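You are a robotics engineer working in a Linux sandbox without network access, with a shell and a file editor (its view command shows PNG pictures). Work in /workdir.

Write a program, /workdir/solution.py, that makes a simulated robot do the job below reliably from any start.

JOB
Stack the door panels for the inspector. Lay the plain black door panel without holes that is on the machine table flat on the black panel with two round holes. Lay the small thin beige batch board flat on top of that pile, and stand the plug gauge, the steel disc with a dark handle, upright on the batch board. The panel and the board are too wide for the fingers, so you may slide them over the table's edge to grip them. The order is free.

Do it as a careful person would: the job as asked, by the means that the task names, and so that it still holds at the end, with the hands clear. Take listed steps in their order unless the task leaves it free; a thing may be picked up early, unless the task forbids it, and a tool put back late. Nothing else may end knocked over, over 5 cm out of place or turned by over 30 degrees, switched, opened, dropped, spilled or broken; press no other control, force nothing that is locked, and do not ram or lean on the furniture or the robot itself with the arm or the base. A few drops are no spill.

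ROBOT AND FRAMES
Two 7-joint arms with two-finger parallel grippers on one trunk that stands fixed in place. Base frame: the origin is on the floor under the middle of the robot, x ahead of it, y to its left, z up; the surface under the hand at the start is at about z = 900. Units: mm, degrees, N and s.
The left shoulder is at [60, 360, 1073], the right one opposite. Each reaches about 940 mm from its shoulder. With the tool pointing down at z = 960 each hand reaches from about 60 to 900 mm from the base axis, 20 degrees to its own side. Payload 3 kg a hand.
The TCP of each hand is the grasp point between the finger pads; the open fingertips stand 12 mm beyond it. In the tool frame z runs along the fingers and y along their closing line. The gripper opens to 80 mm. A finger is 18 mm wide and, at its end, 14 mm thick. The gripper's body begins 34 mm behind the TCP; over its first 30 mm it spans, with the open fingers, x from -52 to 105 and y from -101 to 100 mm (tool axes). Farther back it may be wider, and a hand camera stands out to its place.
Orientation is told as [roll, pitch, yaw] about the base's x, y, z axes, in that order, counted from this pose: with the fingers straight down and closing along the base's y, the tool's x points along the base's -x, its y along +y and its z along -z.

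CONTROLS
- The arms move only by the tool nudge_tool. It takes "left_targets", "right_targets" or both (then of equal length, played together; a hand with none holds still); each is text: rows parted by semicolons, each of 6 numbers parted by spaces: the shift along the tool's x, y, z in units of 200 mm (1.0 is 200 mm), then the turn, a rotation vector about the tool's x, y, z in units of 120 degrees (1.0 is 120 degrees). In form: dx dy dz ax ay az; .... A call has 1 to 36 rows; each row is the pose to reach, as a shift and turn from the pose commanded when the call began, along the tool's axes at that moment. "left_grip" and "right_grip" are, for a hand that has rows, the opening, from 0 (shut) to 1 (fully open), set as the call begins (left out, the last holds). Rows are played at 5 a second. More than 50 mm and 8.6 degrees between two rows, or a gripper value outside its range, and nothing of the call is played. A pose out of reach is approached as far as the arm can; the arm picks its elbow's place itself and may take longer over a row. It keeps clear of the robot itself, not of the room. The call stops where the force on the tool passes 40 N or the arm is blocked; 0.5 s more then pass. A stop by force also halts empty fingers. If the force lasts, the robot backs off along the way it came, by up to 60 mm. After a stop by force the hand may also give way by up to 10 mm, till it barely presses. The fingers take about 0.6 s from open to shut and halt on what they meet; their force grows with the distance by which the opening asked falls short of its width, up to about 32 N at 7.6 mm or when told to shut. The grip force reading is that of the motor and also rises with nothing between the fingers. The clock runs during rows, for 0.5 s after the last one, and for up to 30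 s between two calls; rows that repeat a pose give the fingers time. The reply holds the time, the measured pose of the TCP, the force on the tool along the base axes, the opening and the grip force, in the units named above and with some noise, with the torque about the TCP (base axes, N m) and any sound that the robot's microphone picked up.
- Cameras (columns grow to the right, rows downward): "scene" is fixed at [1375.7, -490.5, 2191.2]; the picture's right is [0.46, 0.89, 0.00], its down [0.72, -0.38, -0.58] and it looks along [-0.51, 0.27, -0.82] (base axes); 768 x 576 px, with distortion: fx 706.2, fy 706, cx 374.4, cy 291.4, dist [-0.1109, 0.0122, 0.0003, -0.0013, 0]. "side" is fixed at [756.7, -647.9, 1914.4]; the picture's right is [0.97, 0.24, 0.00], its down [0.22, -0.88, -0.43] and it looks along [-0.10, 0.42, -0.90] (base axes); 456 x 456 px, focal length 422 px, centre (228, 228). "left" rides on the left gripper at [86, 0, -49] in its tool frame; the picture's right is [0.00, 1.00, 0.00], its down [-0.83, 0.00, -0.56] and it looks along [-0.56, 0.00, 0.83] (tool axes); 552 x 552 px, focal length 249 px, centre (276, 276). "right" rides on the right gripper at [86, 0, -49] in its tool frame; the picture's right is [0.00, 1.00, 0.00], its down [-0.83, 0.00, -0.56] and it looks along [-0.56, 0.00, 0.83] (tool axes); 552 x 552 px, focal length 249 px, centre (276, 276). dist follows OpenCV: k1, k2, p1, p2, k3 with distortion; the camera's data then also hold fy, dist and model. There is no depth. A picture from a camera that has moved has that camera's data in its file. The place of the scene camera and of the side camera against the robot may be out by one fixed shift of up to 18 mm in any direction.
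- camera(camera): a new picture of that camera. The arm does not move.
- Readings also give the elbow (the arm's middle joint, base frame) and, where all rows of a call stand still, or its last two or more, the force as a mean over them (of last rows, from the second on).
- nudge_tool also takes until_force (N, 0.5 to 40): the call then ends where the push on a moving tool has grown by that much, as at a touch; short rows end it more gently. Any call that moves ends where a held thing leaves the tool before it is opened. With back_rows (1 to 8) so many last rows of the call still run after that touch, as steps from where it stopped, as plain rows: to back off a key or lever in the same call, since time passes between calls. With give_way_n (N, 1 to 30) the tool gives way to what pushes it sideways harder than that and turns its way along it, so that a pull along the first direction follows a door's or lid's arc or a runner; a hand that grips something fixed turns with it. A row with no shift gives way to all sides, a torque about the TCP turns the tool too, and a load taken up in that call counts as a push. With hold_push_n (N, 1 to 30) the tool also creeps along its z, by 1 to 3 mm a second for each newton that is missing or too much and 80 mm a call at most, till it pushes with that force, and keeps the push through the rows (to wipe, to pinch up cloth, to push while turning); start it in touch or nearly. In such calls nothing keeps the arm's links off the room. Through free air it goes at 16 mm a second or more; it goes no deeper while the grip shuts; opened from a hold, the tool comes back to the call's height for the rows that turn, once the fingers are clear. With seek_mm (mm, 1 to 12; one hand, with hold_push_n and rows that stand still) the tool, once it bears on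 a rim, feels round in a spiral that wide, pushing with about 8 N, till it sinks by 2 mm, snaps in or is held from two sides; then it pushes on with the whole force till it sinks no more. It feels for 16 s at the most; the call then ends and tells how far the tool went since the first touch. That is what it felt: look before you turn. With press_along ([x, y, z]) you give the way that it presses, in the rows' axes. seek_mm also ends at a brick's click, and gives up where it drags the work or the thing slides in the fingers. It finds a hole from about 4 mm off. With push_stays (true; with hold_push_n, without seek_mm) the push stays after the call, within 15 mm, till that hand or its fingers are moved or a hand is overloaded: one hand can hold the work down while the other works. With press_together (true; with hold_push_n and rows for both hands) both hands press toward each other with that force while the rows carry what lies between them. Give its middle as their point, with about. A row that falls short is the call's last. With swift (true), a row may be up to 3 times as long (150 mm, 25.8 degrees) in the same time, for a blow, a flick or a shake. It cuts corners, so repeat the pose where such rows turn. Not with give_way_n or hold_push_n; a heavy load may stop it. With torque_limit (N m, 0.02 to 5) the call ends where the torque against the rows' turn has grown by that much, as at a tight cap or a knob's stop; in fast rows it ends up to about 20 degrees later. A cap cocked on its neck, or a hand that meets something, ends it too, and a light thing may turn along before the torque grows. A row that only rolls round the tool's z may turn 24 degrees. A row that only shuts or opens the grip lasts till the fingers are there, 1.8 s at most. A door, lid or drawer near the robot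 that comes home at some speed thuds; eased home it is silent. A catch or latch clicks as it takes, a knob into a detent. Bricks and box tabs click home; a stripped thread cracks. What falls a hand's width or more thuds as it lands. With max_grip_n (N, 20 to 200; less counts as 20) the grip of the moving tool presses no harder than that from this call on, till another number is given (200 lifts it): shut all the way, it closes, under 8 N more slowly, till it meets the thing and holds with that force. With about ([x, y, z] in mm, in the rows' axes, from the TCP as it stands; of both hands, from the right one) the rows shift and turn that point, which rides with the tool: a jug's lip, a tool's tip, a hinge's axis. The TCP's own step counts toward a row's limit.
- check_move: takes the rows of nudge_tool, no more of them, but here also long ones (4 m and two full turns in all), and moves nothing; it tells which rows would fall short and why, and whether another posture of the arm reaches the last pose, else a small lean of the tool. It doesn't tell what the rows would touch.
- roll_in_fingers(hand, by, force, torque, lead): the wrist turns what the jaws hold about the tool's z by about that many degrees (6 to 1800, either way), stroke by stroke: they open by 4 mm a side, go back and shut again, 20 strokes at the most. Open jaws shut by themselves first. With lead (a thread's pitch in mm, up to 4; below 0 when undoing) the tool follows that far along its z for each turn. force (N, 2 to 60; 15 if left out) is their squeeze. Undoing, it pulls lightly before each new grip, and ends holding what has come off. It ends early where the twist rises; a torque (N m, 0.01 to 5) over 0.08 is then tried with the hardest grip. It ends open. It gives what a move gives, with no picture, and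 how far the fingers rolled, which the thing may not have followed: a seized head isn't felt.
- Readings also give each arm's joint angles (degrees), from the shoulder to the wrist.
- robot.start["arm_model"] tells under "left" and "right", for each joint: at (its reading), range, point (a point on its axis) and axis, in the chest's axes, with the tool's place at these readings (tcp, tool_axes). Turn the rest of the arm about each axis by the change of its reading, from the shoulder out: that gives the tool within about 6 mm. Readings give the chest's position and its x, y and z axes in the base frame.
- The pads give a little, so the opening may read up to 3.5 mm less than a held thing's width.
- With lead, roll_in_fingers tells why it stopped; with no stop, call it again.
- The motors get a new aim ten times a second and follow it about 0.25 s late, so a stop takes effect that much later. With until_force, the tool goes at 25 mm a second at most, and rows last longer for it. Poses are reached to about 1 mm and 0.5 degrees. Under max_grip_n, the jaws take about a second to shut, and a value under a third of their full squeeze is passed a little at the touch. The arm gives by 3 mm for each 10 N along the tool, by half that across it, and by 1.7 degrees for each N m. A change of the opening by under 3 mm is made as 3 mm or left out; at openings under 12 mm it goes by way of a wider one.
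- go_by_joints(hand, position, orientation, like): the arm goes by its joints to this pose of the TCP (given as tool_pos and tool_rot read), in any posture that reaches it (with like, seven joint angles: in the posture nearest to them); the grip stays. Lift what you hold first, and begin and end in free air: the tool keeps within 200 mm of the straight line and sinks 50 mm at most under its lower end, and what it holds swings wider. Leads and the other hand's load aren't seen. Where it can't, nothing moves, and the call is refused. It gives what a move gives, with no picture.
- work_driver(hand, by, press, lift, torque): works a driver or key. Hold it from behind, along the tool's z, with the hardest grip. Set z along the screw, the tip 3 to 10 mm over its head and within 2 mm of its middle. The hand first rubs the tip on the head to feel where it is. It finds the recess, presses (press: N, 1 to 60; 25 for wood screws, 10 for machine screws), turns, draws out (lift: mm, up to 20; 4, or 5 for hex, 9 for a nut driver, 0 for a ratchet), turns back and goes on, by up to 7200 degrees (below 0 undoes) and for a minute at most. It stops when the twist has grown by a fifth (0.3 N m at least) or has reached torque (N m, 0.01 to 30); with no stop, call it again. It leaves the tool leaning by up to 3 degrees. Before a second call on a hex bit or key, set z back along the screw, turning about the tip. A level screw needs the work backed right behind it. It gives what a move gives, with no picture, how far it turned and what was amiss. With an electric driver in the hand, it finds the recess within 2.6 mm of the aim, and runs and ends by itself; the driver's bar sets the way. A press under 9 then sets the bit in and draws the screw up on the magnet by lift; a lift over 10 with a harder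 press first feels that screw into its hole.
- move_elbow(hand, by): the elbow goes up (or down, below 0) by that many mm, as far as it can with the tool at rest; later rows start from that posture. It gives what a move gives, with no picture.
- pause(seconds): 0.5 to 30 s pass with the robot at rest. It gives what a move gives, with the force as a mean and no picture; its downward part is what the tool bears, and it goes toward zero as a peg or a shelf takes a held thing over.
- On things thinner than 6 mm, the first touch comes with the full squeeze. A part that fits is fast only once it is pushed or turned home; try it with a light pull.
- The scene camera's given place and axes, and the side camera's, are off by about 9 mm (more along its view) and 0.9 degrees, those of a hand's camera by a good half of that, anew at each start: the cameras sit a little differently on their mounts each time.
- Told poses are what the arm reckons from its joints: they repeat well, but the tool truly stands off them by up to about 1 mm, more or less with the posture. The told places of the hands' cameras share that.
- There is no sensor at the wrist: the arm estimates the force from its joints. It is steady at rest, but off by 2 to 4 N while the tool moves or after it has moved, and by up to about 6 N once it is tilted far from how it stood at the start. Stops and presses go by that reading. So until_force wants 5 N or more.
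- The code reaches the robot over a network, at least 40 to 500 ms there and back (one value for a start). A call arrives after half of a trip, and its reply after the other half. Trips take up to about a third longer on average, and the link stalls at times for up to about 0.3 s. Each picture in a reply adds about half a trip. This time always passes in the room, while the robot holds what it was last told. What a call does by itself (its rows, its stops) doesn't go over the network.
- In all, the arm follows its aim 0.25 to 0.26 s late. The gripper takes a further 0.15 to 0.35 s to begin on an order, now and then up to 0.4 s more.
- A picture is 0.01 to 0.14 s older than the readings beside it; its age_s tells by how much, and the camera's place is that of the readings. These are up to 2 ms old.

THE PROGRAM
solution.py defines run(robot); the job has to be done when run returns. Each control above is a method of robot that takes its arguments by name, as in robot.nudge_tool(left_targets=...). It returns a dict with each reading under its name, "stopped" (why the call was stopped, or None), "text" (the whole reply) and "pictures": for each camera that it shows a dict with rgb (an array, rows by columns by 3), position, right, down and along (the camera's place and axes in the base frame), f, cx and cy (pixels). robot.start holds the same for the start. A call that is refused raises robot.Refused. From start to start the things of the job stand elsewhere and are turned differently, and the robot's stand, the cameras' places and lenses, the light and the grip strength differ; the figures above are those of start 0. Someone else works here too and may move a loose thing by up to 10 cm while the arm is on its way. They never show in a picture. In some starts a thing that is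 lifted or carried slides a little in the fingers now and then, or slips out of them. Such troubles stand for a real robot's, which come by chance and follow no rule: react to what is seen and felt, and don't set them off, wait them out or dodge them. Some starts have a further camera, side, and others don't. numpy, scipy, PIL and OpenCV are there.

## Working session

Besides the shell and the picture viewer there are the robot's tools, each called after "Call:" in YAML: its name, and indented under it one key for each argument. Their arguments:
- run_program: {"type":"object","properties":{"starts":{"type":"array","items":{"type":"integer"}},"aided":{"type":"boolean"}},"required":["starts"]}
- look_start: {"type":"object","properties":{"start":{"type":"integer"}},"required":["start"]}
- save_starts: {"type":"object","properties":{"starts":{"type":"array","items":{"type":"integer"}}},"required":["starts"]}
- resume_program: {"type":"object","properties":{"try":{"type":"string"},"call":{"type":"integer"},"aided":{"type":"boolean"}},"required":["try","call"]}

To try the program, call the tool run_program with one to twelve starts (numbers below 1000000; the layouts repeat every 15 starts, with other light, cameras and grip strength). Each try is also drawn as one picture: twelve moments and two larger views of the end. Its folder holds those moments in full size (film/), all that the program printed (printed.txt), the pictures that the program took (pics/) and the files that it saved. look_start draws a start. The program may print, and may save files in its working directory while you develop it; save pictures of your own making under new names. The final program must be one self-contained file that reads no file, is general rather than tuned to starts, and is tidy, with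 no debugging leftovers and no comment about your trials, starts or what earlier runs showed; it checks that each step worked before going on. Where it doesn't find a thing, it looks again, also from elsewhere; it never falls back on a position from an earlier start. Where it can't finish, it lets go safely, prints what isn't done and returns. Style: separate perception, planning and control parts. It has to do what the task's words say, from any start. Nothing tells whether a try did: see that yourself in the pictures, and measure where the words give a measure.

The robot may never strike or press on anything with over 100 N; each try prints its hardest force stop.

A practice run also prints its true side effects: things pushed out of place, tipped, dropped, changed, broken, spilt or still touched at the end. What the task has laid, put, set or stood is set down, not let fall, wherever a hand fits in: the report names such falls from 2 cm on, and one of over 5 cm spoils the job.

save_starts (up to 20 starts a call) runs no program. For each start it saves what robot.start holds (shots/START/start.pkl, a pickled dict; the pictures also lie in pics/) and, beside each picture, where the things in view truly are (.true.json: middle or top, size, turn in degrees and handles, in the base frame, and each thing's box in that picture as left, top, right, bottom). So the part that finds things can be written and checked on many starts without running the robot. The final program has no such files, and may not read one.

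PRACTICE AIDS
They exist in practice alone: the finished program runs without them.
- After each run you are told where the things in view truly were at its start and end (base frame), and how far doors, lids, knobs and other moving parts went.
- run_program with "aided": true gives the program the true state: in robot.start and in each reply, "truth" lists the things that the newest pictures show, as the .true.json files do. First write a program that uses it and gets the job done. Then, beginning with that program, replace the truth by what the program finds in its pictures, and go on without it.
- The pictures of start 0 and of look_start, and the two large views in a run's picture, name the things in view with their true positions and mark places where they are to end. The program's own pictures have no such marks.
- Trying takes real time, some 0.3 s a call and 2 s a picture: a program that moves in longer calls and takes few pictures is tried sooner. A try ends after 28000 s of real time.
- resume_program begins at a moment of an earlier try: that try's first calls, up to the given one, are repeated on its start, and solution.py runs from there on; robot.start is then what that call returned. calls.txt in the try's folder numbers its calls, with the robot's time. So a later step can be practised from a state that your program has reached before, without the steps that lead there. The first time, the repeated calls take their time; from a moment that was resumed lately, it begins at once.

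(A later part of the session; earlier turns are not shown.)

```bash
cd /workdir && cat parts/30_workplace.py parts/50_space.py parts/52_motion.py
```

```text
# ======================================================================================
# Model of the workplace and the things
# ======================================================================================

PANEL_SIZE = (360.0, 225.0, 18.0)
PANEL_RECESS = 2.4          # the field inside a panel's frame lies this much lower
PANEL_FIELD = (260.0, 125.0, PANEL_RECESS)
BOARD_SIZE = (140.0, 90.0, 6.0)
GAUGE_SIZE = (35.0, 35.0, 77.0)

# The machine frame has its origin on the table's front edge, in front of the nearer boring
# head; x points into the table, y along the edge and z up from the table top.
# Parts: ranges of x, y and z, and a radius by which the part is rounded out.
MACHINE_PARTS = {
    "table": ((-4, 1100), (-2100, 655), (-900, 0), 1),
    "cupboard handles": ((-45, 0), (-1000, 0), (-900, -260), 10),
    "fence": ((343, 373), (-113, 252), (0, 22), 6),
    "offcuts": ((150, 400), (297, 640), (0, 22), 4),
    "hinge tray": ((258, 560), (-1290, -1083), (0, 70), 10),
    "near bit": ((144, 144), (0, 0), (207, 260), 30),
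    "far bit": ((144, 144), (244, 244), (207, 260), 30),
    "near head": ((144, 144), (0, 0), (252, 1000), 57),
    "far head": ((144, 144), (244, 244), (252, 1000), 57),
    "depth stops": ((80, 150), (-25, 270), (385, 1000), 12),
    "head carriers": ((180, 340), (-95, 340), (430, 1000), 15),
    "carrier arms": ((340, 1100), (-70, 315), (310, 1000), 15),
    "control box": ((556, 700), (-885, -355), (132, 345), 8),
    "controls": ((534, 560), (-870, -390), (163, 300), 10),
    "stop button": ((515, 560), (-860, -797), (160, 222), 10),
    "air valve": ((515, 700), (-1220, -890), (130, 300), 12),
    "gantry": ((650, 1100), (-2100, 655), (0, 330), 10),
    "trolley": ((-1000, -130), (425, 1500), (-900, -172), 20),
    "trolley load": ((-620, -235), (745, 1500), (-180, 400), 20),
}


@dataclass(frozen=True)
class Layout:
    """Where the machine and the four things of the job are; None for what is not known."""
    machine: np.ndarray = None
    bored: Block = None
    plain: Block = None
    board: Block = None
    gauge: Block = None
    doubt: float = 0.0          # by how much all of this may be off

    def without(self, *names):
        return replace(self, **dict.fromkeys(names))

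    def things(self):
        named = {name: getattr(self, name) for name in ("bored", "plain", "board", "gauge")}
        return {name: thing for name, thing in named.items() if thing is not None}

    @property
    def table_height(self):
        return self.machine[2, 3]

    @property
    def inward(self):
        """The heading that leads from the table's edge straight into the table."""
        return heading_of(self.machine[:3, 0])

    def depth_of(self, points):
        """How far points lie inside the table's front edge."""
        return apply(inverse(self.machine), points)[..., 0]

    def part(self, name):
        return Block.spanning(self.machine, *MACHINE_PARTS[name][:3])


# ======================================================================================
# Planning: free space
# ======================================================================================

def ball_grid(size, spacing):
    """Balls that stand for a flat thing or a post of this size: place and radius."""
    radius = min(size) / 2
    lines = [np.linspace(radius - s / 2, s / 2 - radius, math.ceil((s - 2 * radius) / spacing) + 1)
             for s in size]
    return np.array([(*place, radius) for place in itertools.product(*lines)])


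def moved_balls(pose, balls):
    return np.column_stack([apply(pose, balls[:, :3]), balls[:, 3]])


def ball_middles(poses, balls):
    """The middles of balls that ride on a frame, for many poses of it."""
    return balls[:, :3] @ poses[:, :3, :3].transpose(0, 2, 1) + poses[:, None, :3, 3]


def ball_gaps(middles, radii, other_middles, other_radii):
    """The least gap between two sets of balls, for many postures."""
    middles, other_middles = middles.astype(np.float32), other_middles.astype(np.float32)
    squares = (dot(middles, middles)[..., :, None] + dot(other_middles, other_middles)[..., None, :]
               - 2 * middles @ np.swapaxes(other_middles, -1, -2))
    return (np.sqrt(np.maximum(squares, 0)) - (radii[:, None] + other_radii).astype(np.float32)).min((1, 2))


def hand_balls(opening=FULL_OPENING):
    finger = FINGER_BALLS + (0, opening / 2, 0, 0)
    return np.concatenate([HAND_BALLS, finger, finger * (1, -1, 1, 1)])


def robot_balls(model, posture):
    """Balls that fill an arm and its hand where they are."""
    middles, tools = model.balls(np.array([posture], float))
    return np.concatenate([np.column_stack([middles[0], ARM_BALLS[:, 4]]), moved_balls(tools[0], hand_balls()[::3])])


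class Obstacles:
    """Rounded boxes, and how far balls are from them."""

    def __init__(self, blocks_and_radii):
        blocks, radii = zip(*blocks_and_radii)
        inverses = np.array([inverse(block.pose) for block in blocks], np.float32)
        self.turns = inverses[:, :3, :3].transpose(1, 0, 2).reshape(-1, 3)
        self.shifts = inverses[:, :3, 3].T.reshape(-1, 1)
        self.halves = (np.array([block.size for block in blocks], np.float32) / 2).T.reshape(-1, 1)
        self.radii = np.array(radii, np.float32)[:, None]

    @staticmethod
    def of(layout, leave_out=()):
        parts = {name: (layout.part(name), part[3]) for name, part in MACHINE_PARTS.items()}
        parts |= {name: (thing, 8 if name == "gauge" else 1) for name, thing in layout.things().items()}
        return Obstacles([(block, radius + layout.doubt) for name, (block, radius) in parts.items()
                          if name not in leave_out])

    def distance(self, points):
        beyond = self.turns @ points.reshape(-1, 3).T.astype(np.float32)
        beyond += self.shifts
        np.abs(beyond, out=beyond)
        beyond -= self.halves
        np.maximum(beyond, 0, out=beyond)
        beyond *= beyond
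        gaps = np.sqrt(beyond.reshape(3, len(self.radii), -1).sum(0)) - self.radii
        return gaps.min(0).reshape(points.shape[:-1])

    def clearance(self, middles, radii):
        """The least gap between the boxes and each set of balls (sets x balls x 3)."""
        return np.concatenate([(self.distance(middles[first:first + 64]) - radii).min(1)
                               for first in range(0, len(middles), 64)])

    def clearance_of(self, balls, poses):
        """The least gap between the boxes and balls that ride on a frame, for each pose of it."""
        return self.clearance(ball_middles(poses, balls), balls[:, 3])


@dataclass(frozen=True)
class Load:
    """A held thing and the rules for carrying it."""
    balls: np.ndarray           # in the tool frame
    level_axis: int             # this axis of the tool stays level
    upward: np.ndarray          # this direction of the tool frame stays near the vertical,
    most_lean: float            # within so many degrees


class Space:
    """The room that one arm moves in: tells how much clearance its poses and postures have."""

    ARM_MARGIN = 10.0           # kept between the arm and the room
    OTHER_ARM_MARGIN = 40.0
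    JOINT_MARGIN = 6.0          # degrees kept from the joints' ends
    MOST_STRAIN = 28.0          # near this, the arm is too close to a singular posture
    BASE = ARM_BALLS[:, 0] <= 2
    UPPER = ARM_BALLS[:, 0] <= 4
    WRIST = ARM_BALLS[:, 3] >= 560
    STAND = Obstacles([(Block.spanning(np.eye(4), *ranges), 10) for ranges in STAND])

    def __init__(self, hand, model, layout, other_arm, load=None):
        """other_arm are the balls that fill the other arm."""
        self.hand, self.model, self.layout, self.load = hand, model, layout, load
        self.other_arm = other_arm
        self.room = Obstacles.of(layout)
        self.riders = np.concatenate([hand_balls()[::2]] + ([] if load is None else [load.balls[::2]]))

    def without(self, *names):
        return Space(self.hand, self.model, self.layout.without(*names), self.other_arm, self.load)

    def holding(self, load):
        return Space(self.hand, self.model, self.layout, self.other_arm, load)

    def hand_clearance(self, tools, opening=FULL_OPENING):
        return self.room.clearance_of(hand_balls(opening), tools)

    def arm_clearance(self, postures):
        """The clearance of the arm from the room, and of arm, hand and load from the robot."""
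        arm, tools = self.model.balls(postures)
        radii = ARM_BALLS[:, 4]
        riders = ball_middles(tools, self.riders)
        outer = np.concatenate([arm[:, ~self.BASE], riders], axis=1)
        outer_radii = np.concatenate([radii[~self.BASE], self.riders[:, 3]])
        other = self.other_arm
        return np.min([
            self.room.clearance(arm[:, ~self.BASE], radii[~self.BASE] + self.ARM_MARGIN),
            self.STAND.clearance(outer, outer_radii),
            ball_gaps(arm[:, self.BASE], radii[self.BASE], arm[:, self.WRIST], radii[self.WRIST]) - 10,
            ball_gaps(arm[:, self.UPPER], radii[self.UPPER], riders, self.riders[:, 3]) - 15,
            ball_gaps(outer, outer_radii, other[:, :3], other[:, 3]) - self.OTHER_ARM_MARGIN,
            (self.model.limit_margin(postures) - self.JOINT_MARGIN) * 4], axis=0)

    def load_clearance(self, tools):
        """How well the load keeps off the room, and stays upright and low over the table."""
        middles = tools[:, :3, :3] @ self.load.balls[:, :3].mean(0) + tools[:, :3, 3]
        lean = np.degrees(np.arccos(np.clip(tools[:, 2, :3] @ self.load.upward, -1, 1)))
        return np.min([self.room.clearance_of(self.load.balls, tools), (self.load.most_lean - lean) * 3,
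                       10 + self.layout.depth_of(middles) / 5,
                       10 + (self.layout.table_height + 330 - middles[:, 2]) / 10], axis=0)

    def tool_clearance(self, tools):
        free = self.hand_clearance(tools)
        return free if self.load is None else np.minimum(free, self.load_clearance(tools))

    def clearance(self, postures):
        return np.minimum(self.arm_clearance(postures), self.tool_clearance(self.model.tools(postures)))

    def levelled(self, postures):
        """The nearest postures in which the load is level."""
        for _ in range(0 if self.load is None else 3):
            links = self.model.links(postures)
            level = links[:, 6, :3, :3] @ self.model.tool_at_zero[:3, self.load.level_axis]
            axes = np.einsum("njab,jb->nja", links[:, :, :3, :3], self.model.axes)
            slopes = axes[..., 0] * level[:, None, 1] - axes[..., 1] * level[:, None, 0]
            motion = slopes / JOINT_LEVERS
            postures = postures - np.degrees(motion * (level[:, 2] / (dot(motion, slopes) + 1e-4))[:, None])
        return postures

    def postures_for(self, tools, least=0.0, spacing=8.0):
        """The free postures that reach these tool poses: number of the pose, posture, clearance."""
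        source, postures = self.model.solve(np.asarray(tools), spacing)
        if not len(source):
            return source, postures, np.zeros(0)
        clearance = self.arm_clearance(postures)
        free = clearance >= least
        return source[free], postures[free], clearance[free]

    def follow(self, postures, steps):
        """Where the arm's controller takes postures along steps of tool poses (one row for each).

        Gives the postures and the least clearance so far at every step; a run is given up, with a
        clearance of minus infinity, after it has met something or fallen behind.
        """
        path = np.zeros(steps.shape[:2] + (7,))
        clearance = np.full(steps.shape[:2], -np.inf)
        running, least = np.arange(len(postures)), np.full(len(postures), np.inf)
        for index in range(steps.shape[1]):
            if not len(running):
                break
            postures, strain = self.model.track(postures, steps[running, index])
            least = np.min([least, self.arm_clearance(postures), (self.MOST_STRAIN - strain) * 2], axis=0)
            path[running, index], clearance[running, index] = postures, least
            going = least > -self.ARM_MARGIN
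            running, postures, least = running[going], postures[going], least[going]
        return path, clearance
# ======================================================================================
# Planning: motions of one arm
# ======================================================================================

JOINT_LEVERS = np.array([9.0, 9.0, 6.0, 7.0, 3.5, 4.0, 2.0])    # mm that the arm moves for a degree
AMPLE = 25.0                # a clearance of this many mm is all that is asked for


def joint_distance(a, b):
    return np.abs(a - b) @ JOINT_LEVERS


@dataclass
class Course:
    """Named legs of tool poses that a hand goes through one after the other."""
    legs: dict
    cost: float = 0.0
    opening: float = FULL_OPENING
    place: np.ndarray = None    # where the thing lies that the course picks up
    outcome: np.ndarray = None  # the pose in which the course leaves the thing

    @cached_property
    def steps(self):
        poses = [pose for leg in self.legs.values() for pose in leg]
        return np.concatenate([poses[:1], interpolate(poses[0], poses[1:])]) if poses[1:] else np.array(poses)


@dataclass
class Fit:
    """A course, and postures in which an arm can go through it."""
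    hand: str
    course: Course
    postures: np.ndarray
    clearance: float

    @property
    def cost(self):
        return self.course.cost + 2 * max(0.0, AMPLE - self.clearance)


def padded(runs):
    """Runs of poses as one array; the shorter ones stand still at their ends."""
    longest = max(len(run) for run in runs)
    return np.array([run[np.minimum(np.arange(longest), len(run) - 1)] for run in runs])


def starting_postures(space, tools, most):
    """For each tool pose up to so many free postures that differ well: numbers and postures."""
    source, postures, clearance = space.postures_for(np.reshape(tools, (-1, 4, 4)), least=2.0, spacing=6.0)
    chosen = []
    for number in np.unique(source):
        own = np.flatnonzero(source == number)
        worth = np.minimum(clearance[own], 2 * AMPLE) + AMPLE
        apart = np.full(len(own), 1e4)
        for _ in range(min(most, len(own))):
            best = np.argmax(apart * worth)
            chosen.append(own[best])
            apart = np.minimum(apart, joint_distance(postures[own], postures[own[best]]))
    return source[chosen], postures[chosen]


def fit_courses(space, courses, most=8):
    """All found ways in which the arm can go through one of the courses, the best first."""
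    if not courses:
        return []
    reached, _, _ = space.postures_for([course.steps[-1] for course in courses])
    courses = [courses[number] for number in np.unique(reached)]
    if not courses:
        return []
    source, postures = starting_postures(space, [course.steps[0] for course in courses], most)
    paths, clearance = space.follow(postures, padded([course.steps for course in courses])[source])
    fits = [Fit(space.hand, courses[number], path[:len(courses[number].steps)], least)
            for number, path, least in zip(source, paths, clearance[:, -1]) if least >= 0]
    return sorted(fits, key=lambda fit: fit.cost)


def course_clearance(space, posture, steps):
    """The least clearance of the arm when it goes through the steps from this posture."""
    return space.follow(np.array([posture]), steps[None])[1][0, -1]


class Router:
    """Finds a way from one of the starts to one of the goals by growing a tree from either side.

    Its lines are straight between postures, bent only to keep a load level.
    """

    STEP = 40.0

    def __init__(self, space, starts, goals, wanted, random):
        self.space, self.wanted, self.random = space, wanted, random
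        self.starts, self.goals = np.array(starts), np.array(goals)
        self.ends = np.concatenate([self.starts, self.goals])
        self.at_ends = space.clearance(self.ends)

    def find(self, rounds):
        """The postures of a way in short steps and the numbers of its start and goal, or None."""
        trees = [[[start] for start in self.starts], [[goal] for goal in self.goals]]
        side, grown, aims = 0, trees[0], [np.zeros((0, 7))] * 2
        for round_ in range(2 * rounds):
            ways = self._join(grown, trees[1 - side])
            if ways:
                way = min(ways, key=self._length)
                way = self._shorten(way if side == 0 else way[::-1])
                return (way, int(joint_distance(self.starts, way[0]).argmin()),
                        int(joint_distance(self.goals, way[-1]).argmin()))
            if round_ % 10 == 0:
                more = self._free_postures()
                aims = [np.concatenate([own, more]) for own in aims]
            side = round_ % 2
            if not len(aims[side]):
                break
            grown, aims[side] = self._grow(trees[side], trees[1 - side], aims[side])
        return None

    @staticmethod
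    def _length(way):
        return np.linalg.norm(np.diff(way, axis=0) * JOINT_LEVERS, axis=1).sum()

    def _spare(self, postures):
        """The clearance beyond what is needed; near the way's ends less will do."""
        needed = (self.at_ends - 2 + 0.03 * joint_distance(postures[:, None], self.ends)).min(1)
        return self.space.clearance(postures) - np.minimum(needed, self.wanted)

    def _lines(self, starts, ends):
        """The free beginning of each line, as postures, and whether that is all of it."""
        counts = np.ceil(joint_distance(starts, ends) / self.STEP).astype(int) + 1
        postures = self.space.levelled(np.concatenate(
            [np.linspace(start, end, count + 1) for start, end, count in zip(starts, ends, counts)]))
        free = self._spare(postures) >= 0
        free[1:] &= joint_distance(postures[1:], postures[:-1]) < 2.5 * self.STEP
        firsts = np.cumsum(counts + 1)[:-1]
        return [(line[1:], True) if ok[1:].all() else (line[1:1 + np.argmin(ok[1:])], False)
                for line, ok in zip(np.split(postures, firsts), np.split(free, firsts))]

    def _creep(self, stems, aims, steps=14, tries=8):
        """Lengthens branches toward their aims by small steps that feel round what is in the way."""
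        branches, going = [list(stem) for stem in stems], np.arange(len(stems))
        for _ in range(steps):
            tips = np.array([branches[number][-1] for number in going])
            left = (aims[going] - tips) * JOINT_LEVERS
            moves = unit(unit(left + 1e-6)[:, None] + self.random.normal(0, 0.5, (len(going), tries, 7)))
            trials = self.space.levelled((tips[:, None] + 0.7 * self.STEP * moves / JOINT_LEVERS).reshape(-1, 7))
            spare, trials = self._spare(trials).reshape(-1, tries), trials.reshape(-1, tries, 7)
            gain = (np.linalg.norm(left, axis=1)[:, None]
                    - np.linalg.norm((aims[going, None] - trials) * JOINT_LEVERS, axis=2))
            worth = np.where(spare >= 0, gain + 1.5 * np.minimum(spare, 12), -np.inf)
            for number, trial, value in zip(going, trials, worth):
                if value.max() > 0:
                    branches[number].append(trial[value.argmax()])
            going = going[worth.max(1) > 0]
            if not len(going):
                break
        return branches

    @staticmethod
    def _nearest(tree, postures):
        tips = spatial.cKDTree([branch[-1] * JOINT_LEVERS for branch in tree])
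        distances, numbers = tips.query(postures * JOINT_LEVERS, p=1)
        return [tree[number] for number in numbers], distances

    def _join(self, branches, other_tree):
        """Reaches from the other tree toward the branches; gives the ways that this completes."""
        stems, distances = self._nearest(other_tree, np.array([branch[-1] for branch in branches]))
        branches, stems = zip(*[(branches[number], stems[number]) for number in np.argsort(distances)[:4]])
        aims = np.array([branch[-1] for branch in branches])
        for _ in range(2):
            lines = self._lines(np.array([stem[-1] for stem in stems]), aims)
            stems = [stem + list(line) for stem, (line, _) in zip(stems, lines)]
            ways = [np.array(branch[:-1] + stem[::-1]) for branch, stem, (_, whole) in zip(branches, stems, lines)
                    if whole]
            if ways:
                return ways
            stems = self._creep(stems, aims)
        other_tree += stems
        return []

    def _free_postures(self, count=1200):
        """Free postures whose tools are scattered around the straight ways between the ends."""
        space, random = self.space, self.random
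        first, last = (random.choice(space.model.tools(ends), count) for ends in (self.starts, self.goals))
        places = first[:, :3, 3] + random.random((count, 1)) * (last - first)[:, :3, 3]
        places += random.normal((0, 0, 50), (80, 80, 70), (count, 3))
        axes = np.where(random.random((count, 1, 1)) < 0.5, first, last)[:, :3, :3]
        tilt_axis = np.eye(3)[1 if space.load is None else space.load.level_axis]
        tools = frames(places, turn_about(UP, random.normal(0, 50, count)) @ axes
                       @ turn_about(tilt_axis, random.normal(0, 30, count)))
        tools = tools[space.tool_clearance(tools) > self.wanted + 4]
        source, postures, _ = space.postures_for(tools, self.wanted + 4, spacing=15.0)
        return postures[random.random(len(source)) < 5 / np.bincount(source)[source]]

    def _grow(self, tree, other_tree, aims, count=10):
        """Adds branches toward some of the aims, those near both trees first; gives the rest too."""
        stems, distances = self._nearest(tree, aims)
        order = distances * self.random.uniform(0.7, 1.5, len(aims)) + 0.6 * self._nearest(other_tree, aims)[1]
        chosen = np.argsort(order + 1e4 * (distances < 4 * self.STEP))[:count]
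        grown = self._creep([stems[number] for number in chosen], aims[chosen], steps=22)
        tree += grown
        return grown, np.delete(aims, chosen, axis=0)

    def _shorten(self, way):
        for round_ in range(16):
            firsts = self.random.integers(0, len(way), 6)
            pairs = np.column_stack([firsts, np.minimum(firsts + self.random.integers(4, 40, 6), len(way) - 1)])
            if round_ < 3:
                pairs[0, 0], pairs[1, 1] = 0, len(way) - 1
            lines = self._lines(*way[pairs.T])
            free_from, parts = 0, []
            for (first, last), (line, whole) in sorted(zip(pairs, lines), key=lambda cut: tuple(cut[0])):
                if whole and free_from <= first < last:
                    parts += [way[free_from:first + 1], line[:-1]]
                    free_from = last
            way = np.concatenate(parts + [way[free_from:]])
        return way


def plan_approach(space, start, fits, random):
    """A way to the beginning of one of the fits, by their cost and nearness: way and fit, or None."""
    fits = sorted(fits, key=lambda fit: fit.cost + joint_distance(start, fit.postures[0]) / 60)
    for count, wanted, rounds in ((2, AMPLE, 4), (8, AMPLE, 15), (30, AMPLE / 2, 40), (30, 4, 60)):
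        goals = [fit.postures[0] for fit in fits[:count]]
        found = goals and Router(space, [start], goals, wanted, random).find(rounds)
        if found:
            return found[0], fits[found[2]]
    return None


def rest_fits(space):
    """Postures in which an idle arm is folded up beside the robot."""
    postures = np.array([(turn, lean, 0, bend, 0, 180 - bend - lean, 0)
                         for turn in range(-150, -30, 10) for lean, bend in ((-30, 130), (-45, 140), (-20, 110))],
                        float)
    fits = [Fit(space.hand, Course({"rest": [space.model.tool(posture)]}, abs(posture[0] + 100) + max(0, 80 - gap)),
                posture[None], gap) for posture, gap in zip(postures, space.clearance(postures)) if gap >= AMPLE]
    return sorted(fits, key=lambda fit: fit.cost)
```

```bash
cd /workdir && cat parts/54_skills.py parts/56_looks.py
```

```text
# ======================================================================================
# Planning: sliding, gripping and laying flat things
# ======================================================================================

HOVER = 24.0                # fingers begin and end a slide this far over the thing
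TRAVEL_PER_DEGREE = 4.0     # under two fingertips a thing turns only while it travels


@dataclass(frozen=True)
class FlatKind:
    """How a panel or a board is handled."""
    size: tuple
    support: str            # what it is to lie on
    grip_yaw: float         # the fingers point this far off its long axis
    depth: float            # the gripped edge lies this far behind the TCP
    push: float             # the palm pushes it this far, to be sure of that depth
    release_tilt: float     # the least tilt at which the shut hand clears what it is laid on
    press_opening: float
    press_places: tuple     # where it may be pressed, from its middle
    field: tuple            # length, width and depth of its sunken field
    turn_cost: float        # of each degree by which it is laid askew
    least_inside: float     # its middle stays this far inside the table's edge

    def sunk_at(self, point):
        """How far its top is sunk under a fingertip at this point; None near an edge or a step."""
        place = np.abs(point[:2])
        beyond_field = (place - np.array(self.field[:2]) / 2).max()
        if (np.array(self.size[:2]) / 2 - place).min() < 14 or (self.field[2] and abs(beyond_field) < 13):
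            return None
        return self.field[2] if beyond_field < 0 else 0.0


FLAT_KINDS = {
    "plain": FlatKind(PANEL_SIZE, "bored", 90, PALM, 4, 26, 80,
                      tuple(itertools.product((0, -35, 35, -70, 70, -105, 105, -155, 155), (0, -35, 35, -85, 85))),
                      PANEL_FIELD, 1.0, 22),
    "board": FlatKind(BOARD_SIZE, "plain", 0, 12, 0, 36, 44,
                      tuple(itertools.product((0, -35, 35), (0, -20, 20))), (0, 0, 0), 0.2, 20),
}


def place_of(thing):
    return np.array([*thing.middle[:2], thing.yaw])


def placed(thing, place):
    """The thing lying flat at a place (x, y, yaw), at the same height."""
    return Block(flat_frame(place[0], place[1], thing.middle[2], place[2]), thing.size)


def place_frames(places, height):
    return frames(np.column_stack([places[:, :2], np.full(len(places), height)]), turn_about(UP, places[:, 2]))


def rim_balls(size):
    balls = ball_grid(size, 20.0)
    return balls[(np.abs(balls[:, :2]) + balls[:, 3:] > np.array(size[:2]) / 2 - 1).any(1)]


class Slide:
    """Plans how a flat thing is slid by fingertips that press on it.

    Both fingertips of an upright hand can shift and turn it. Where there is no room for that, a
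    hand that leans sideways shifts it with its lower fingertip.
    """

    STEP = np.array([20.0, 20.0, 5.0])
    UPRIGHT_WRIST = moved_balls(frame((FINGERTIP + HOVER / 2) * UP, TOOL_DOWN), WRIST_BALLS + (0, 0, 0, 10))

    def __init__(self, layout, name, support=None):
        self.layout, self.name, self.kind, self.support = layout, name, FLAT_KINDS[name], support
        self.thing = getattr(layout, name)
        under = ("table",) if support is None else ("table", "bored", support)
        self.around = Obstacles.of(layout, under + (name,))
        self.rim = rim_balls(self.thing.size)
        self.start = place_of(self.thing)

    def inside(self, points):
        """How far points are inside the part of what the thing lies on where it cannot tip off."""
        if self.support is None:
            return self.layout.depth_of(points) - self.kind.least_inside
        support = getattr(self.layout, self.support)
        return (np.array(support.size[:2]) / 2 - 45 - np.abs(apply(inverse(support.pose), points)[:, :2])).min(1)

    def gaps(self, places):
        """How far the thing keeps from other things, and its middle inside what it lies on."""
        poses = place_frames(places, self.thing.middle[2])
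        return np.array([self.around.clearance_of(self.rim, poses) - 14, self.inside(poses[:, :3, 3])])

    def _is_free(self, places):
        return (self.gaps(places) >= np.minimum(self.gaps(self.start[None]), 0) - 1).all(0)

    def _is_roomy(self, places):
        return self.around.clearance_of(self.UPRIGHT_WRIST, place_frames(places, self.thing.top)) >= 0

    def _allows(self, start, end):
        """Whether the thing can be slid straight from one place to another."""
        places, turn = subdivide([start, end], self.STEP), abs(end[2] - start[2])
        return self._is_free(places).all() and (turn < 3 or (
            np.linalg.norm(end[:2] - start[:2]) >= TRAVEL_PER_DEGREE * (turn - 3) and self._is_roomy(places).all()))

    @cached_property
    def _lattice(self):
        """A lattice of places round the start, with the cost of getting to each and the place before it."""
        depth = int(self.layout.depth_of(self.thing.middle) // self.STEP[0])
        shape, first = (max(depth, 12) + 8, 57, 36), (max(depth, 0) + 1, 28, 0)
        cells = np.indices(shape).reshape(3, -1).T
        places = self.start + ((cells - first) * self.STEP) @ self.layout.machine[:3, :3].T
        free = self._is_free(places).reshape(shape)
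        roomy = self._is_roomy(places[::shape[2]]).reshape(shape[:2] + (1,)) & free
        numbers, links = np.arange(len(cells)).reshape(shape), []
        for x, y, sense in itertools.product(range(-3, 4), range(-3, 4), (-1, 0, 1)):
            count = max(abs(x), abs(y))
            if count in (1, 3):
                move = np.array([x, y, sense * count])
                ends = np.roll(numbers, -move, (0, 1, 2))
                usable = ((0 <= cells[:, :2] + move[:2]) & (cells[:, :2] + move[:2] < shape[:2])).all(1).reshape(shape)
                for share in np.arange(count + 1) / count:
                    usable &= np.roll(roomy if sense else free, -np.rint(share * move).astype(int), (0, 1, 2))
                costs = math.hypot(x, y) * self.STEP[0] + 12 + 80 * (roomy != roomy.ravel()[ends])
                links.append((costs[usable], numbers[usable], ends[usable]))
        costs, starts, ends = map(np.concatenate, zip(*links))
        return places, *csgraph.dijkstra(csr_matrix((costs, (starts, ends)), (len(cells),) * 2),
                                         indices=numbers[first], return_predecessors=True)

    def _nearest_node(self, goal):
        """The node of the lattice from which a goal place is best reached, and the cost of all the way."""
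        places, costs, _ = self._lattice
        distances = np.linalg.norm(places[:, :2] - goal[:2], axis=1)
        costs = np.where((distances < 1.5 * self.STEP[0]) & (np.abs(wrap(places[:, 2] - goal[2], 180)) < 2.6),
                         costs + 1.2 * distances, np.inf)
        return costs.argmin(), costs.min()

    def cost(self, goal):
        return self._nearest_node(goal)[1] if self._is_free(goal[None])[0] else np.inf

    def way(self, goal):
        """The way to a goal place in short steps, as rows of x, y and yaw; None if there is none."""
        (places, _, before), (node, cost) = self._lattice, self._nearest_node(goal)
        if cost == np.inf:
            return None
        corners = [goal]
        while node >= 0:
            corners.append(places[node])
            node = before[node]
        corners = np.array(corners[::-1])
        corners[:, 2] = np.unwrap(corners[:, 2], period=180)
        kept = [0]
        while kept[-1] < len(corners) - 1:
            kept.append(next(later for later in range(len(corners) - 1, kept[-1], -1)
                             if later == kept[-1] + 1 or self._allows(corners[kept[-1]], corners[later])))
        return subdivide(corners[kept], self.STEP)

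    def _holds(self, pitch):
        """Tool poses in the thing's frame in which the fingertips touch its top: pose, point of touch, cost."""
        top, opening = self.thing.size[2] / 2, self.kind.press_opening
        for (x, y), heading in itertools.product(self.kind.press_places, range(0, 360, 30)):
            if pitch == 90:
                axes = tool_axes(heading, 90, 0)
                tips = (x, y, 0) + np.outer((1, -1), axes[:, 1]) * (opening + FINGER_THICKNESS) / 2
                sunk = {self.kind.sunk_at(tip) for tip in tips}
                if len(sunk) == 1 and None not in sunk:
                    yield frame((x, y, top - sunk.pop() + FINGERTIP), axes), (x, y, 0), math.hypot(x, y) / 10
            elif (sunk := self.kind.sunk_at((x, y))) is not None:
                for side in (1, -1):
                    axes = tool_axes(heading, pitch, 90 * side)
                    tip = axes @ (0, -side * (FULL_OPENING / 2 + FINGER_THICKNESS), FINGERTIP)
                    yield frame((x, y, top - sunk) - tip, axes), (x, y, 0), math.hypot(x, y) / 10 + (90 - pitch) / 2

    def strokes(self, space, places):
        """Fits that slide the thing along the way, or along as much of it as the arm can, the best first."""
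        turning = np.abs(np.diff(places[:, 2])) > 0.25
        straight = np.abs(np.diff(places[:, :2], axis=0) - (places[1, :2] - places[0, :2])).max(1) < 1
        shifting = places[:1 + max(leading(~turning), leading(straight))] * (1, 1, 0) + (0, 0, places[0, 2])
        shifting = shifting[:max(1, leading(self._is_free(shifting)))]
        whole = len(places) + 2 * turning[:len(shifting) - 1].sum()
        fits = (self._strokes(space, places, len(places), 90) + self._strokes(space, shifting, whole, 72)
                + self._strokes(space, shifting, whole, 58))
        return sorted(fits, key=lambda fit: fit.cost)

    def _strokes(self, space, places, whole, pitch, most=40):
        """The fits along the places with the hand at this pitch; the whole way has so many places."""
        if len(places) < 2:
            return []
        poses, clear = place_frames(places, self.thing.middle[2]), space.without(self.name)
        opening = self.kind.press_opening if pitch == 90 else FULL_OPENING
        holds, points, costs = map(np.array, zip(*self._holds(pitch)))
        touching = poses @ holds[:, None]
        hovering = frame(HOVER * UP) @ touching
        offsets = np.einsum("sij,hj->hsi", poses[:, :3, :3], points)
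        travel = unit(np.diff(poses[:, :3, 3], axis=0) + 1e-9)
        levers = np.abs(np.cross(offsets[:, 1:], travel)[..., 2])
        free = np.all([
            clear.room.clearance_of(np.concatenate([hand_balls(opening), WRIST_BALLS]), hovering.reshape(-1, 4, 4)) >= 8,
            clear.room.clearance_of(HAND_BALLS, touching.reshape(-1, 4, 4)) >= 8,
            self.inside((offsets + poses[:, :3, 3]).reshape(-1, 3)) >= -6], axis=0).reshape(len(holds), -1)
        free[:, 1:] &= levers <= (85 if pitch == 90 else 45)
        counts, costs = np.array([leading(flags) for flags in free]), costs + levers.mean(1) / 4

        def cost_of(hold, count):
            return costs[hold] + (count < whole) * (250 - 200 * (count / whole) ** 0.5)

        chosen = sorted(np.flatnonzero(counts > 1), key=lambda hold: cost_of(hold, counts[hold]))
        chosen = np.array(chosen[:most] + chosen[most::max(1, len(chosen) // most)], int)
        source, postures = starting_postures(clear, hovering[chosen, 0], 4)
        paths, clearances = clear.follow(postures, np.concatenate([hovering[:, :1], touching], axis=1)[chosen[source]])
        fits = []
        for hold, path, clearance in zip(chosen[source], paths, clearances):
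            count = min(counts[hold], leading(clearance[1:] >= 6))
            if count > 1:
                course = Course({"hover": [hovering[hold, 0]], "touch": [touching[hold, 0]],
                                 "slide": list(touching[hold, 1:count]), "leave": [hovering[hold, count - 1]]},
                                cost_of(hold, count), opening, outcome=poses[count - 1])
                fits.append(Fit(space.hand, course, path[:count + 1], clearance[count]))
        if not fits:
            return []
        _, lifted = clear.follow(np.array([fit.postures[-1] for fit in fits]),
                                 np.array([fit.course.legs["leave"] for fit in fits]))
        return [replace(fit, clearance=min(fit.clearance, gap)) for fit, (gap,) in zip(fits, lifted) if gap >= 3]


@dataclass(frozen=True)
class EdgeGrip:
    """How a flat thing sits in fingers that came level at the middle of one of its edges.

    A bed is a flat frame under the thing's middle whose x points along the fingers.
    """
    kind: FlatKind
    roll: float
    tilt: float             # at which it is carried

    @property
    def length(self):
        return self.kind.size[0 if self.kind.grip_yaw == 0 else 1]

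    @property
    def thickness(self):
        return self.kind.size[2]

    def _axes(self, bed, pitch):
        axes = tool_axes(heading_of(bed[:3, 0]), pitch, self.roll)
        return axes, axes[:, 1] * np.sign(self.roll), axes[:, 2]

    def holding(self, bed, tilt):
        """The shut hand's pose when the thing is tilted about its far lower edge."""
        axes, above, ahead = self._axes(bed, tilt)
        return frame(apply(bed, (self.length / 2, 0, 0)) - (self.length - self.kind.depth) * ahead
                     + self.thickness / 2 * above, axes)

    def bearing(self, bed, rise, pitch, insertion):
        """The open hand's pose when the near edge rests on the lower finger, so far from its tip."""
        axes, above, ahead = self._axes(bed, pitch)
        edge = apply(bed, (self.length / 2 - math.sqrt(self.length ** 2 - rise ** 2), 0, rise))
        return frame(edge + FULL_OPENING / 2 * above + (insertion - FINGERTIP) * ahead, axes)

    def load(self, sag):
        """The held thing, both straight and sagging by so many degrees."""
        width = self.kind.size[1 if self.kind.grip_yaw == 0 else 0]
        balls = ball_grid((width, self.thickness, self.length), 45.0) + (0, 0, self.length / 2 - self.kind.depth, 0)
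        sagging = moved_balls(frame(axes=turn_about((1, 0, 0), sag * np.sign(self.roll))), balls)
        return Load(np.concatenate([balls, sagging[balls[:, 2] > 0]]), 0, tool_axes(0, 58, self.roll)[2], 40.0)

    def headroom(self, sag):
        """By how much the thing is lifted so that its far edge is well clear, even if it sags."""
        sines = np.sin(np.radians([self.tilt, min(90.0, self.tilt + sag)]))
        return 40 + (self.length - self.kind.depth) * (sines[1] - sines[0])

    def pick(self, bed, sag):
        """Reaches in at an overhanging edge, tilts the thing on its far edge and lifts it."""
        bed = bed @ frame((self.kind.push, 0, 0))
        level = self.holding(bed, 0)
        tilting = [self.holding(bed, tilt) for tilt in subdivide([0, self.tilt], 7.0)[1:]]
        return Course({"ready": [backed_off(level, self.kind.depth + FINGERTIP + 22)], "reach": [level],
                       "tilt": tilting, "lift": [shifted(tilting[-1], self.headroom(sag) * UP)]})

    def lay(self, bed, sag, last_pitch=54.0):
        """Sets the far edge down, lowers the near one on the open hand's finger and draws that out."""
        low = self.kind.release_tilt
        lowering = [self.holding(bed, tilt) for tilt in subdivide([self.tilt, low], 7.0)]
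        drop = math.asin((FULL_OPENING - self.thickness) / 2 / self.length)
        opened = (self.length * math.sin(math.radians(low) - drop), low, self.kind.depth + FINGERTIP - 2)
        sine, cosine = math.sin(math.radians(last_pitch)), math.cos(math.radians(last_pitch))
        last = (3 + 14 * cosine + 14 * sine, last_pitch, 14)
        halfway = (np.array(opened) + last) / 2 + (0, (last_pitch - low) / 4, 0)
        easing = [self.bearing(bed, *state) for state in subdivide([opened, halfway, last], (15, 7, 15))[1:]]
        drawn = shifted(easing[-1], -38 * bed[:3, 0])
        return Course({"above": [shifted(lowering[0], self.headroom(sag) * UP)], "land": lowering, "ease": easing,
                       "draw": [drawn], "leave": [shifted(drawn, 45 * UP - 8 * bed[:3, 0])]},
                      outcome=bed @ flat_frame(0, 0, self.thickness / 2, self.kind.grip_yaw))


def bed_of(thing, heading):
    return flat_frame(*thing.middle[:2], thing.middle[2] - thing.size[2] / 2, heading)


@dataclass
class Transfer:
    """How one hand takes a thing up and puts it down; a way to carry it between the two is known."""
    grip: object
    pick: Fit
    way: np.ndarray
    put: Fit


# Ever more lenient searches for a way to carry: added cost, fits tried, clearance wanted, rounds.
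CARRY_TRIALS = ((0, 6, 20, 4), (20, 16, 15, 8), (50, 30, 10, 20), (130, 60, 10, 30), (200, 60, 5, 30))


def spread_out(fits, leeway, count):
    """Up to so many of the sorted fits that cost at most leeway more than the best."""
    good = [fit for fit in fits if fit.cost <= fits[0].cost + leeway]
    return good[::math.ceil(len(good) / count)]


def plan_transfer(choices, random):
    """The best transfer that has a way to carry the thing, or None.

    Each choice is a grip, the space of an arm that holds the thing so, and the fits that pick it
    and put it down.
    """
    trials = []
    for (grip, space, picks, puts), (penalty, count, wanted, rounds) in itertools.product(choices, CARRY_TRIALS):
        if picks and puts:
            some = [spread_out(fits, 6 + penalty, count) for fits in (picks, puts)]
            trials.append((picks[0].cost + puts[0].cost + penalty, grip, space, *some, wanted, rounds))
    for _, grip, space, picks, puts, wanted, rounds in sorted(trials, key=lambda trial: trial[0]):
        found = Router(space, [fit.postures[-1] for fit in picks], [fit.postures[0] for fit in puts],
                       wanted, random).find(rounds)
        if found:
            return Transfer(grip, picks[found[1]], found[0], puts[found[2]])
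    return None


class FlatTransfer:
    """Plans how a flat thing gets from the table's edge onto its support."""

    def __init__(self, spaces, name, sag, random):
        self.spaces, self.name, self.kind, self.sag, self.random = spaces, name, FLAT_KINDS[name], sag, random
        self.layout = next(iter(spaces.values())).layout
        self.thing, self.support = getattr(self.layout, name), getattr(self.layout, self.kind.support)
        self.grips = [EdgeGrip(self.kind, roll, tilt) for tilt in (50, self.kind.release_tilt + 4) for roll in (90, -90)]
        self._lays = {}

    def loaded(self, hand, grip):
        return self.spaces[hand].without(self.name).holding(grip.load(self.sag))

    def lays(self, hand, grip):
        """The fits that lay the thing on its support, the best first."""
        if (hand, grip) not in self._lays:
            space = self.loaded(hand, grip)
            courses = [course for course in self._lay_courses(grip) if self._is_free(space, course, "ease")]
            self._lays[hand, grip] = fit_courses(space, courses)
        return self._lays[hand, grip]

    def _lay_courses(self, grip):
        recess = PANEL_RECESS if self.name == "board" else 0.0
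        askews = (0, -10, 10, -22, 22, -35, 35, -50, 50, -70, 70, 90)
        for side, askew, (shift, cost) in itertools.product((0, 180), askews, ((0, 0), (30, 25), (-30, 25))):
            heading = self.support.yaw + self.kind.grip_yaw + side + askew
            bed = flat_frame(*self.support.middle[:2], self.support.top - recess, heading) @ frame((shift, 0, 0))
            course = grip.lay(bed, self.sag)
            course.cost = cost + self.kind.turn_cost * (abs(askew) + 12 * (askew != 0)) + (50 - grip.tilt) / 2
            yield course

    @staticmethod
    def _is_free(space, course, let_go_in=None):
        """Whether the hand is free all along the course, and the load while it is held."""
        held = itertools.takewhile(lambda name: name != let_go_in, course.legs)
        poses = np.array([pose for name in held for pose in course.legs[name] if name != "ready"])
        standing = Obstacles.of(space.layout, ("table", "bored", "plain", "board"))
        return space.hand_clearance(course.steps).min() >= 0.5 and standing.clearance_of(space.load.balls, poses).min() >= 6

    def picks(self, hand, grip, places):
        """The fits that take the thing up from these places, each given with its cost."""
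        space = self.loaded(hand, grip)
        courses = []
        for place, cost in places:
            heading = self.layout.inward + wrap(place[2] + self.kind.grip_yaw - self.layout.inward, 180)
            course = grip.pick(bed_of(placed(self.thing, place), heading), self.sag)
            course.place, course.cost = place, cost
            if self._is_free(space, course):
                courses.append(course)
        return fit_courses(space, courses)

    def edge_places(self, slide):
        """Places with their costs to which the thing can be slid and where it overhangs enough for a finger."""
        reach = self.grips[0].length / 2 - self.kind.depth - self.kind.push - FINGERTIP
        along = apply(inverse(self.layout.machine), self.thing.middle)[1]
        places = []
        for slant, shift in itertools.product((0, -15, 15, -30, 30, -42, 42), range(-450, 451, 45)):
            inside = reach * math.cos(math.radians(slant)) - 9 * abs(math.sin(math.radians(slant))) - 15
            place = np.array([*apply(self.layout.machine, (inside, along + shift, 0))[:2],
                              self.layout.inward + slant + self.kind.grip_yaw])
            places.append((place, slide.cost(place) / 8 + slant ** 2 / 60))
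        return [(place, cost) for place, cost in places if cost < np.inf]

    def plan(self, places):
        """The best transfer from one of these places, each given with its cost, or None."""
        choices = []
        for hand, grip in itertools.product(self.spaces, self.grips):
            lays = self.lays(hand, grip)
            choices.append((grip, self.loaded(hand, grip), self.picks(hand, grip, places) if lays else [], lays))
        return plan_transfer(choices, self.random)


# ======================================================================================
# Planning: the gauge
# ======================================================================================

@dataclass(frozen=True)
class HandleGrip:
    """How the gauge sits in fingers that close level across its handle."""
    pitch: float            # of the fingers when the gauge is upright
    roll: float
    short: float = 0.0      # the TCP stops this far before the handle's axis

    @property
    def hold(self):
        """The tool's pose in the frame of the gauge's middle."""
        return backed_off(frame((0, 0, GAUGE_SIZE[2] / 2 - 22), tool_axes(0, self.pitch, self.roll)), self.short)

    def load(self, most_lean):
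        balls = moved_balls(inverse(self.hold), ball_grid(GAUGE_SIZE, 15.0))
        return Load(balls, 1, self.hold[2, :3], most_lean)

    def pick(self, gauge_pose):
        grasp = gauge_pose @ self.hold
        raised = shifted(grasp, 10 * UP)
        return Course({"ready": [backed_off(grasp, 58)], "reach": [grasp], "lift": [raised, backed_off(raised, 35)]},
                      (90 - self.pitch) / 4)

    def put(self, foot, heading):
        outcome = flat_frame(*(foot + GAUGE_SIZE[2] / 2 * UP), heading)
        standing = outcome @ self.hold
        return Course({"above": [shifted(standing, 35 * UP)], "land": [standing], "leave": [backed_off(standing, 62)]},
                      outcome=outcome)


def is_upright(gauge):
    return gauge.pose[2, 2] > 0.9


class GaugeTransfer:
    """Plans how the gauge, standing or lying, gets upright onto one of some spots."""

    HEADINGS = range(0, 360, 20)

    def __init__(self, spaces, feet, random):
        self.spaces, self.feet, self.random = spaces, feet, random
        self.gauge = next(iter(spaces.values())).layout.gauge
        if is_upright(self.gauge):
            self.grips = [HandleGrip(pitch, roll) for pitch, roll in
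                          ((90, 0), (70, 0), (56, 0), (48, 0), (68, 180), (45, 180), (20, 180), (10, 180))]
            self.poses = [flat_frame(*self.gauge.middle, heading) for heading in self.HEADINGS]
        else:
            self.grips = [HandleGrip(pitch, 180, 6.0) for pitch in (20, 12)]
            axis = self.gauge.pose[:3, 2]
            level = unit(np.cross(UP, axis))
            self.poses = [frame(self.gauge.middle, np.column_stack([np.cross(level, axis), level, axis]))]

    def loaded(self, hand, grip):
        return self.spaces[hand].without("gauge").holding(grip.load(35.0 if is_upright(self.gauge) else 125.0))

    @staticmethod
    def _fit(space, courses, least):
        gaps = [space.hand_clearance(course.steps).min() for course in courses]
        return fit_courses(space, [replace(course, cost=course.cost + max(0.0, AMPLE - gap))
                                   for course, gap in zip(courses, gaps) if gap >= least], most=5)

    def puts(self, hand, grip):
        return self._fit(self.loaded(hand, grip),
                         [grip.put(foot, heading) for foot in self.feet for heading in self.HEADINGS], 8)

    def plan(self):
        least = 3 if is_upright(self.gauge) else 0
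        choices = []
        for hand, grip in itertools.product(self.spaces, self.grips):
            picks = self._fit(self.loaded(hand, grip), [grip.pick(pose) for pose in self.poses], least)
            choices.append((grip, self.loaded(hand, grip), picks, self.puts(hand, grip) if picks else []))
        return plan_transfer(choices, self.random)
# ======================================================================================
# Planning: where to look from
# ======================================================================================

SIGHT_LINE = np.array([-0.293, 0.0, 0.956])     # in the tool frame: the middle of what the fingers leave free


def look_fits(space, points, distance, shun=()):
    """Fits that show the points to the hand's camera from about that far, and not from the shunned places."""
    middle, courses = points.mean(0), []
    for heading, (pitch, roll), farther in itertools.product(
            range(0, 360, 30), ((90, 0), (75, 0), (60, 0), (73, 180), (55, 180), (40, 180), (25, 180)), (0, -70, 70)):
        axes = tool_axes(heading, pitch, roll)
        sight = axes @ SIGHT_LINE
        eye = middle - (distance + farther) * sight
        cost = math.degrees(math.acos(-sight[2])) / 1.5 + abs(farther) / 7
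        cost += sum(max(0.0, 250 - np.linalg.norm(eye - place)) for place in shun)
        rays = points + np.linspace(0.1, 1, 24)[:, None, None] * (eye - points)
        cost += 150 * (space.room.distance(rays) < 0).any(0).mean()
        courses.append(Course({"look": [frame(eye - axes @ HAND_CAMERA[:3, 3], axes)]}, cost))
    gaps = space.hand_clearance(np.array([course.steps[0] for course in courses]))
    return fit_courses(space, [course for course, gap in zip(courses, gaps) if gap >= AMPLE + 10], most=4)
```

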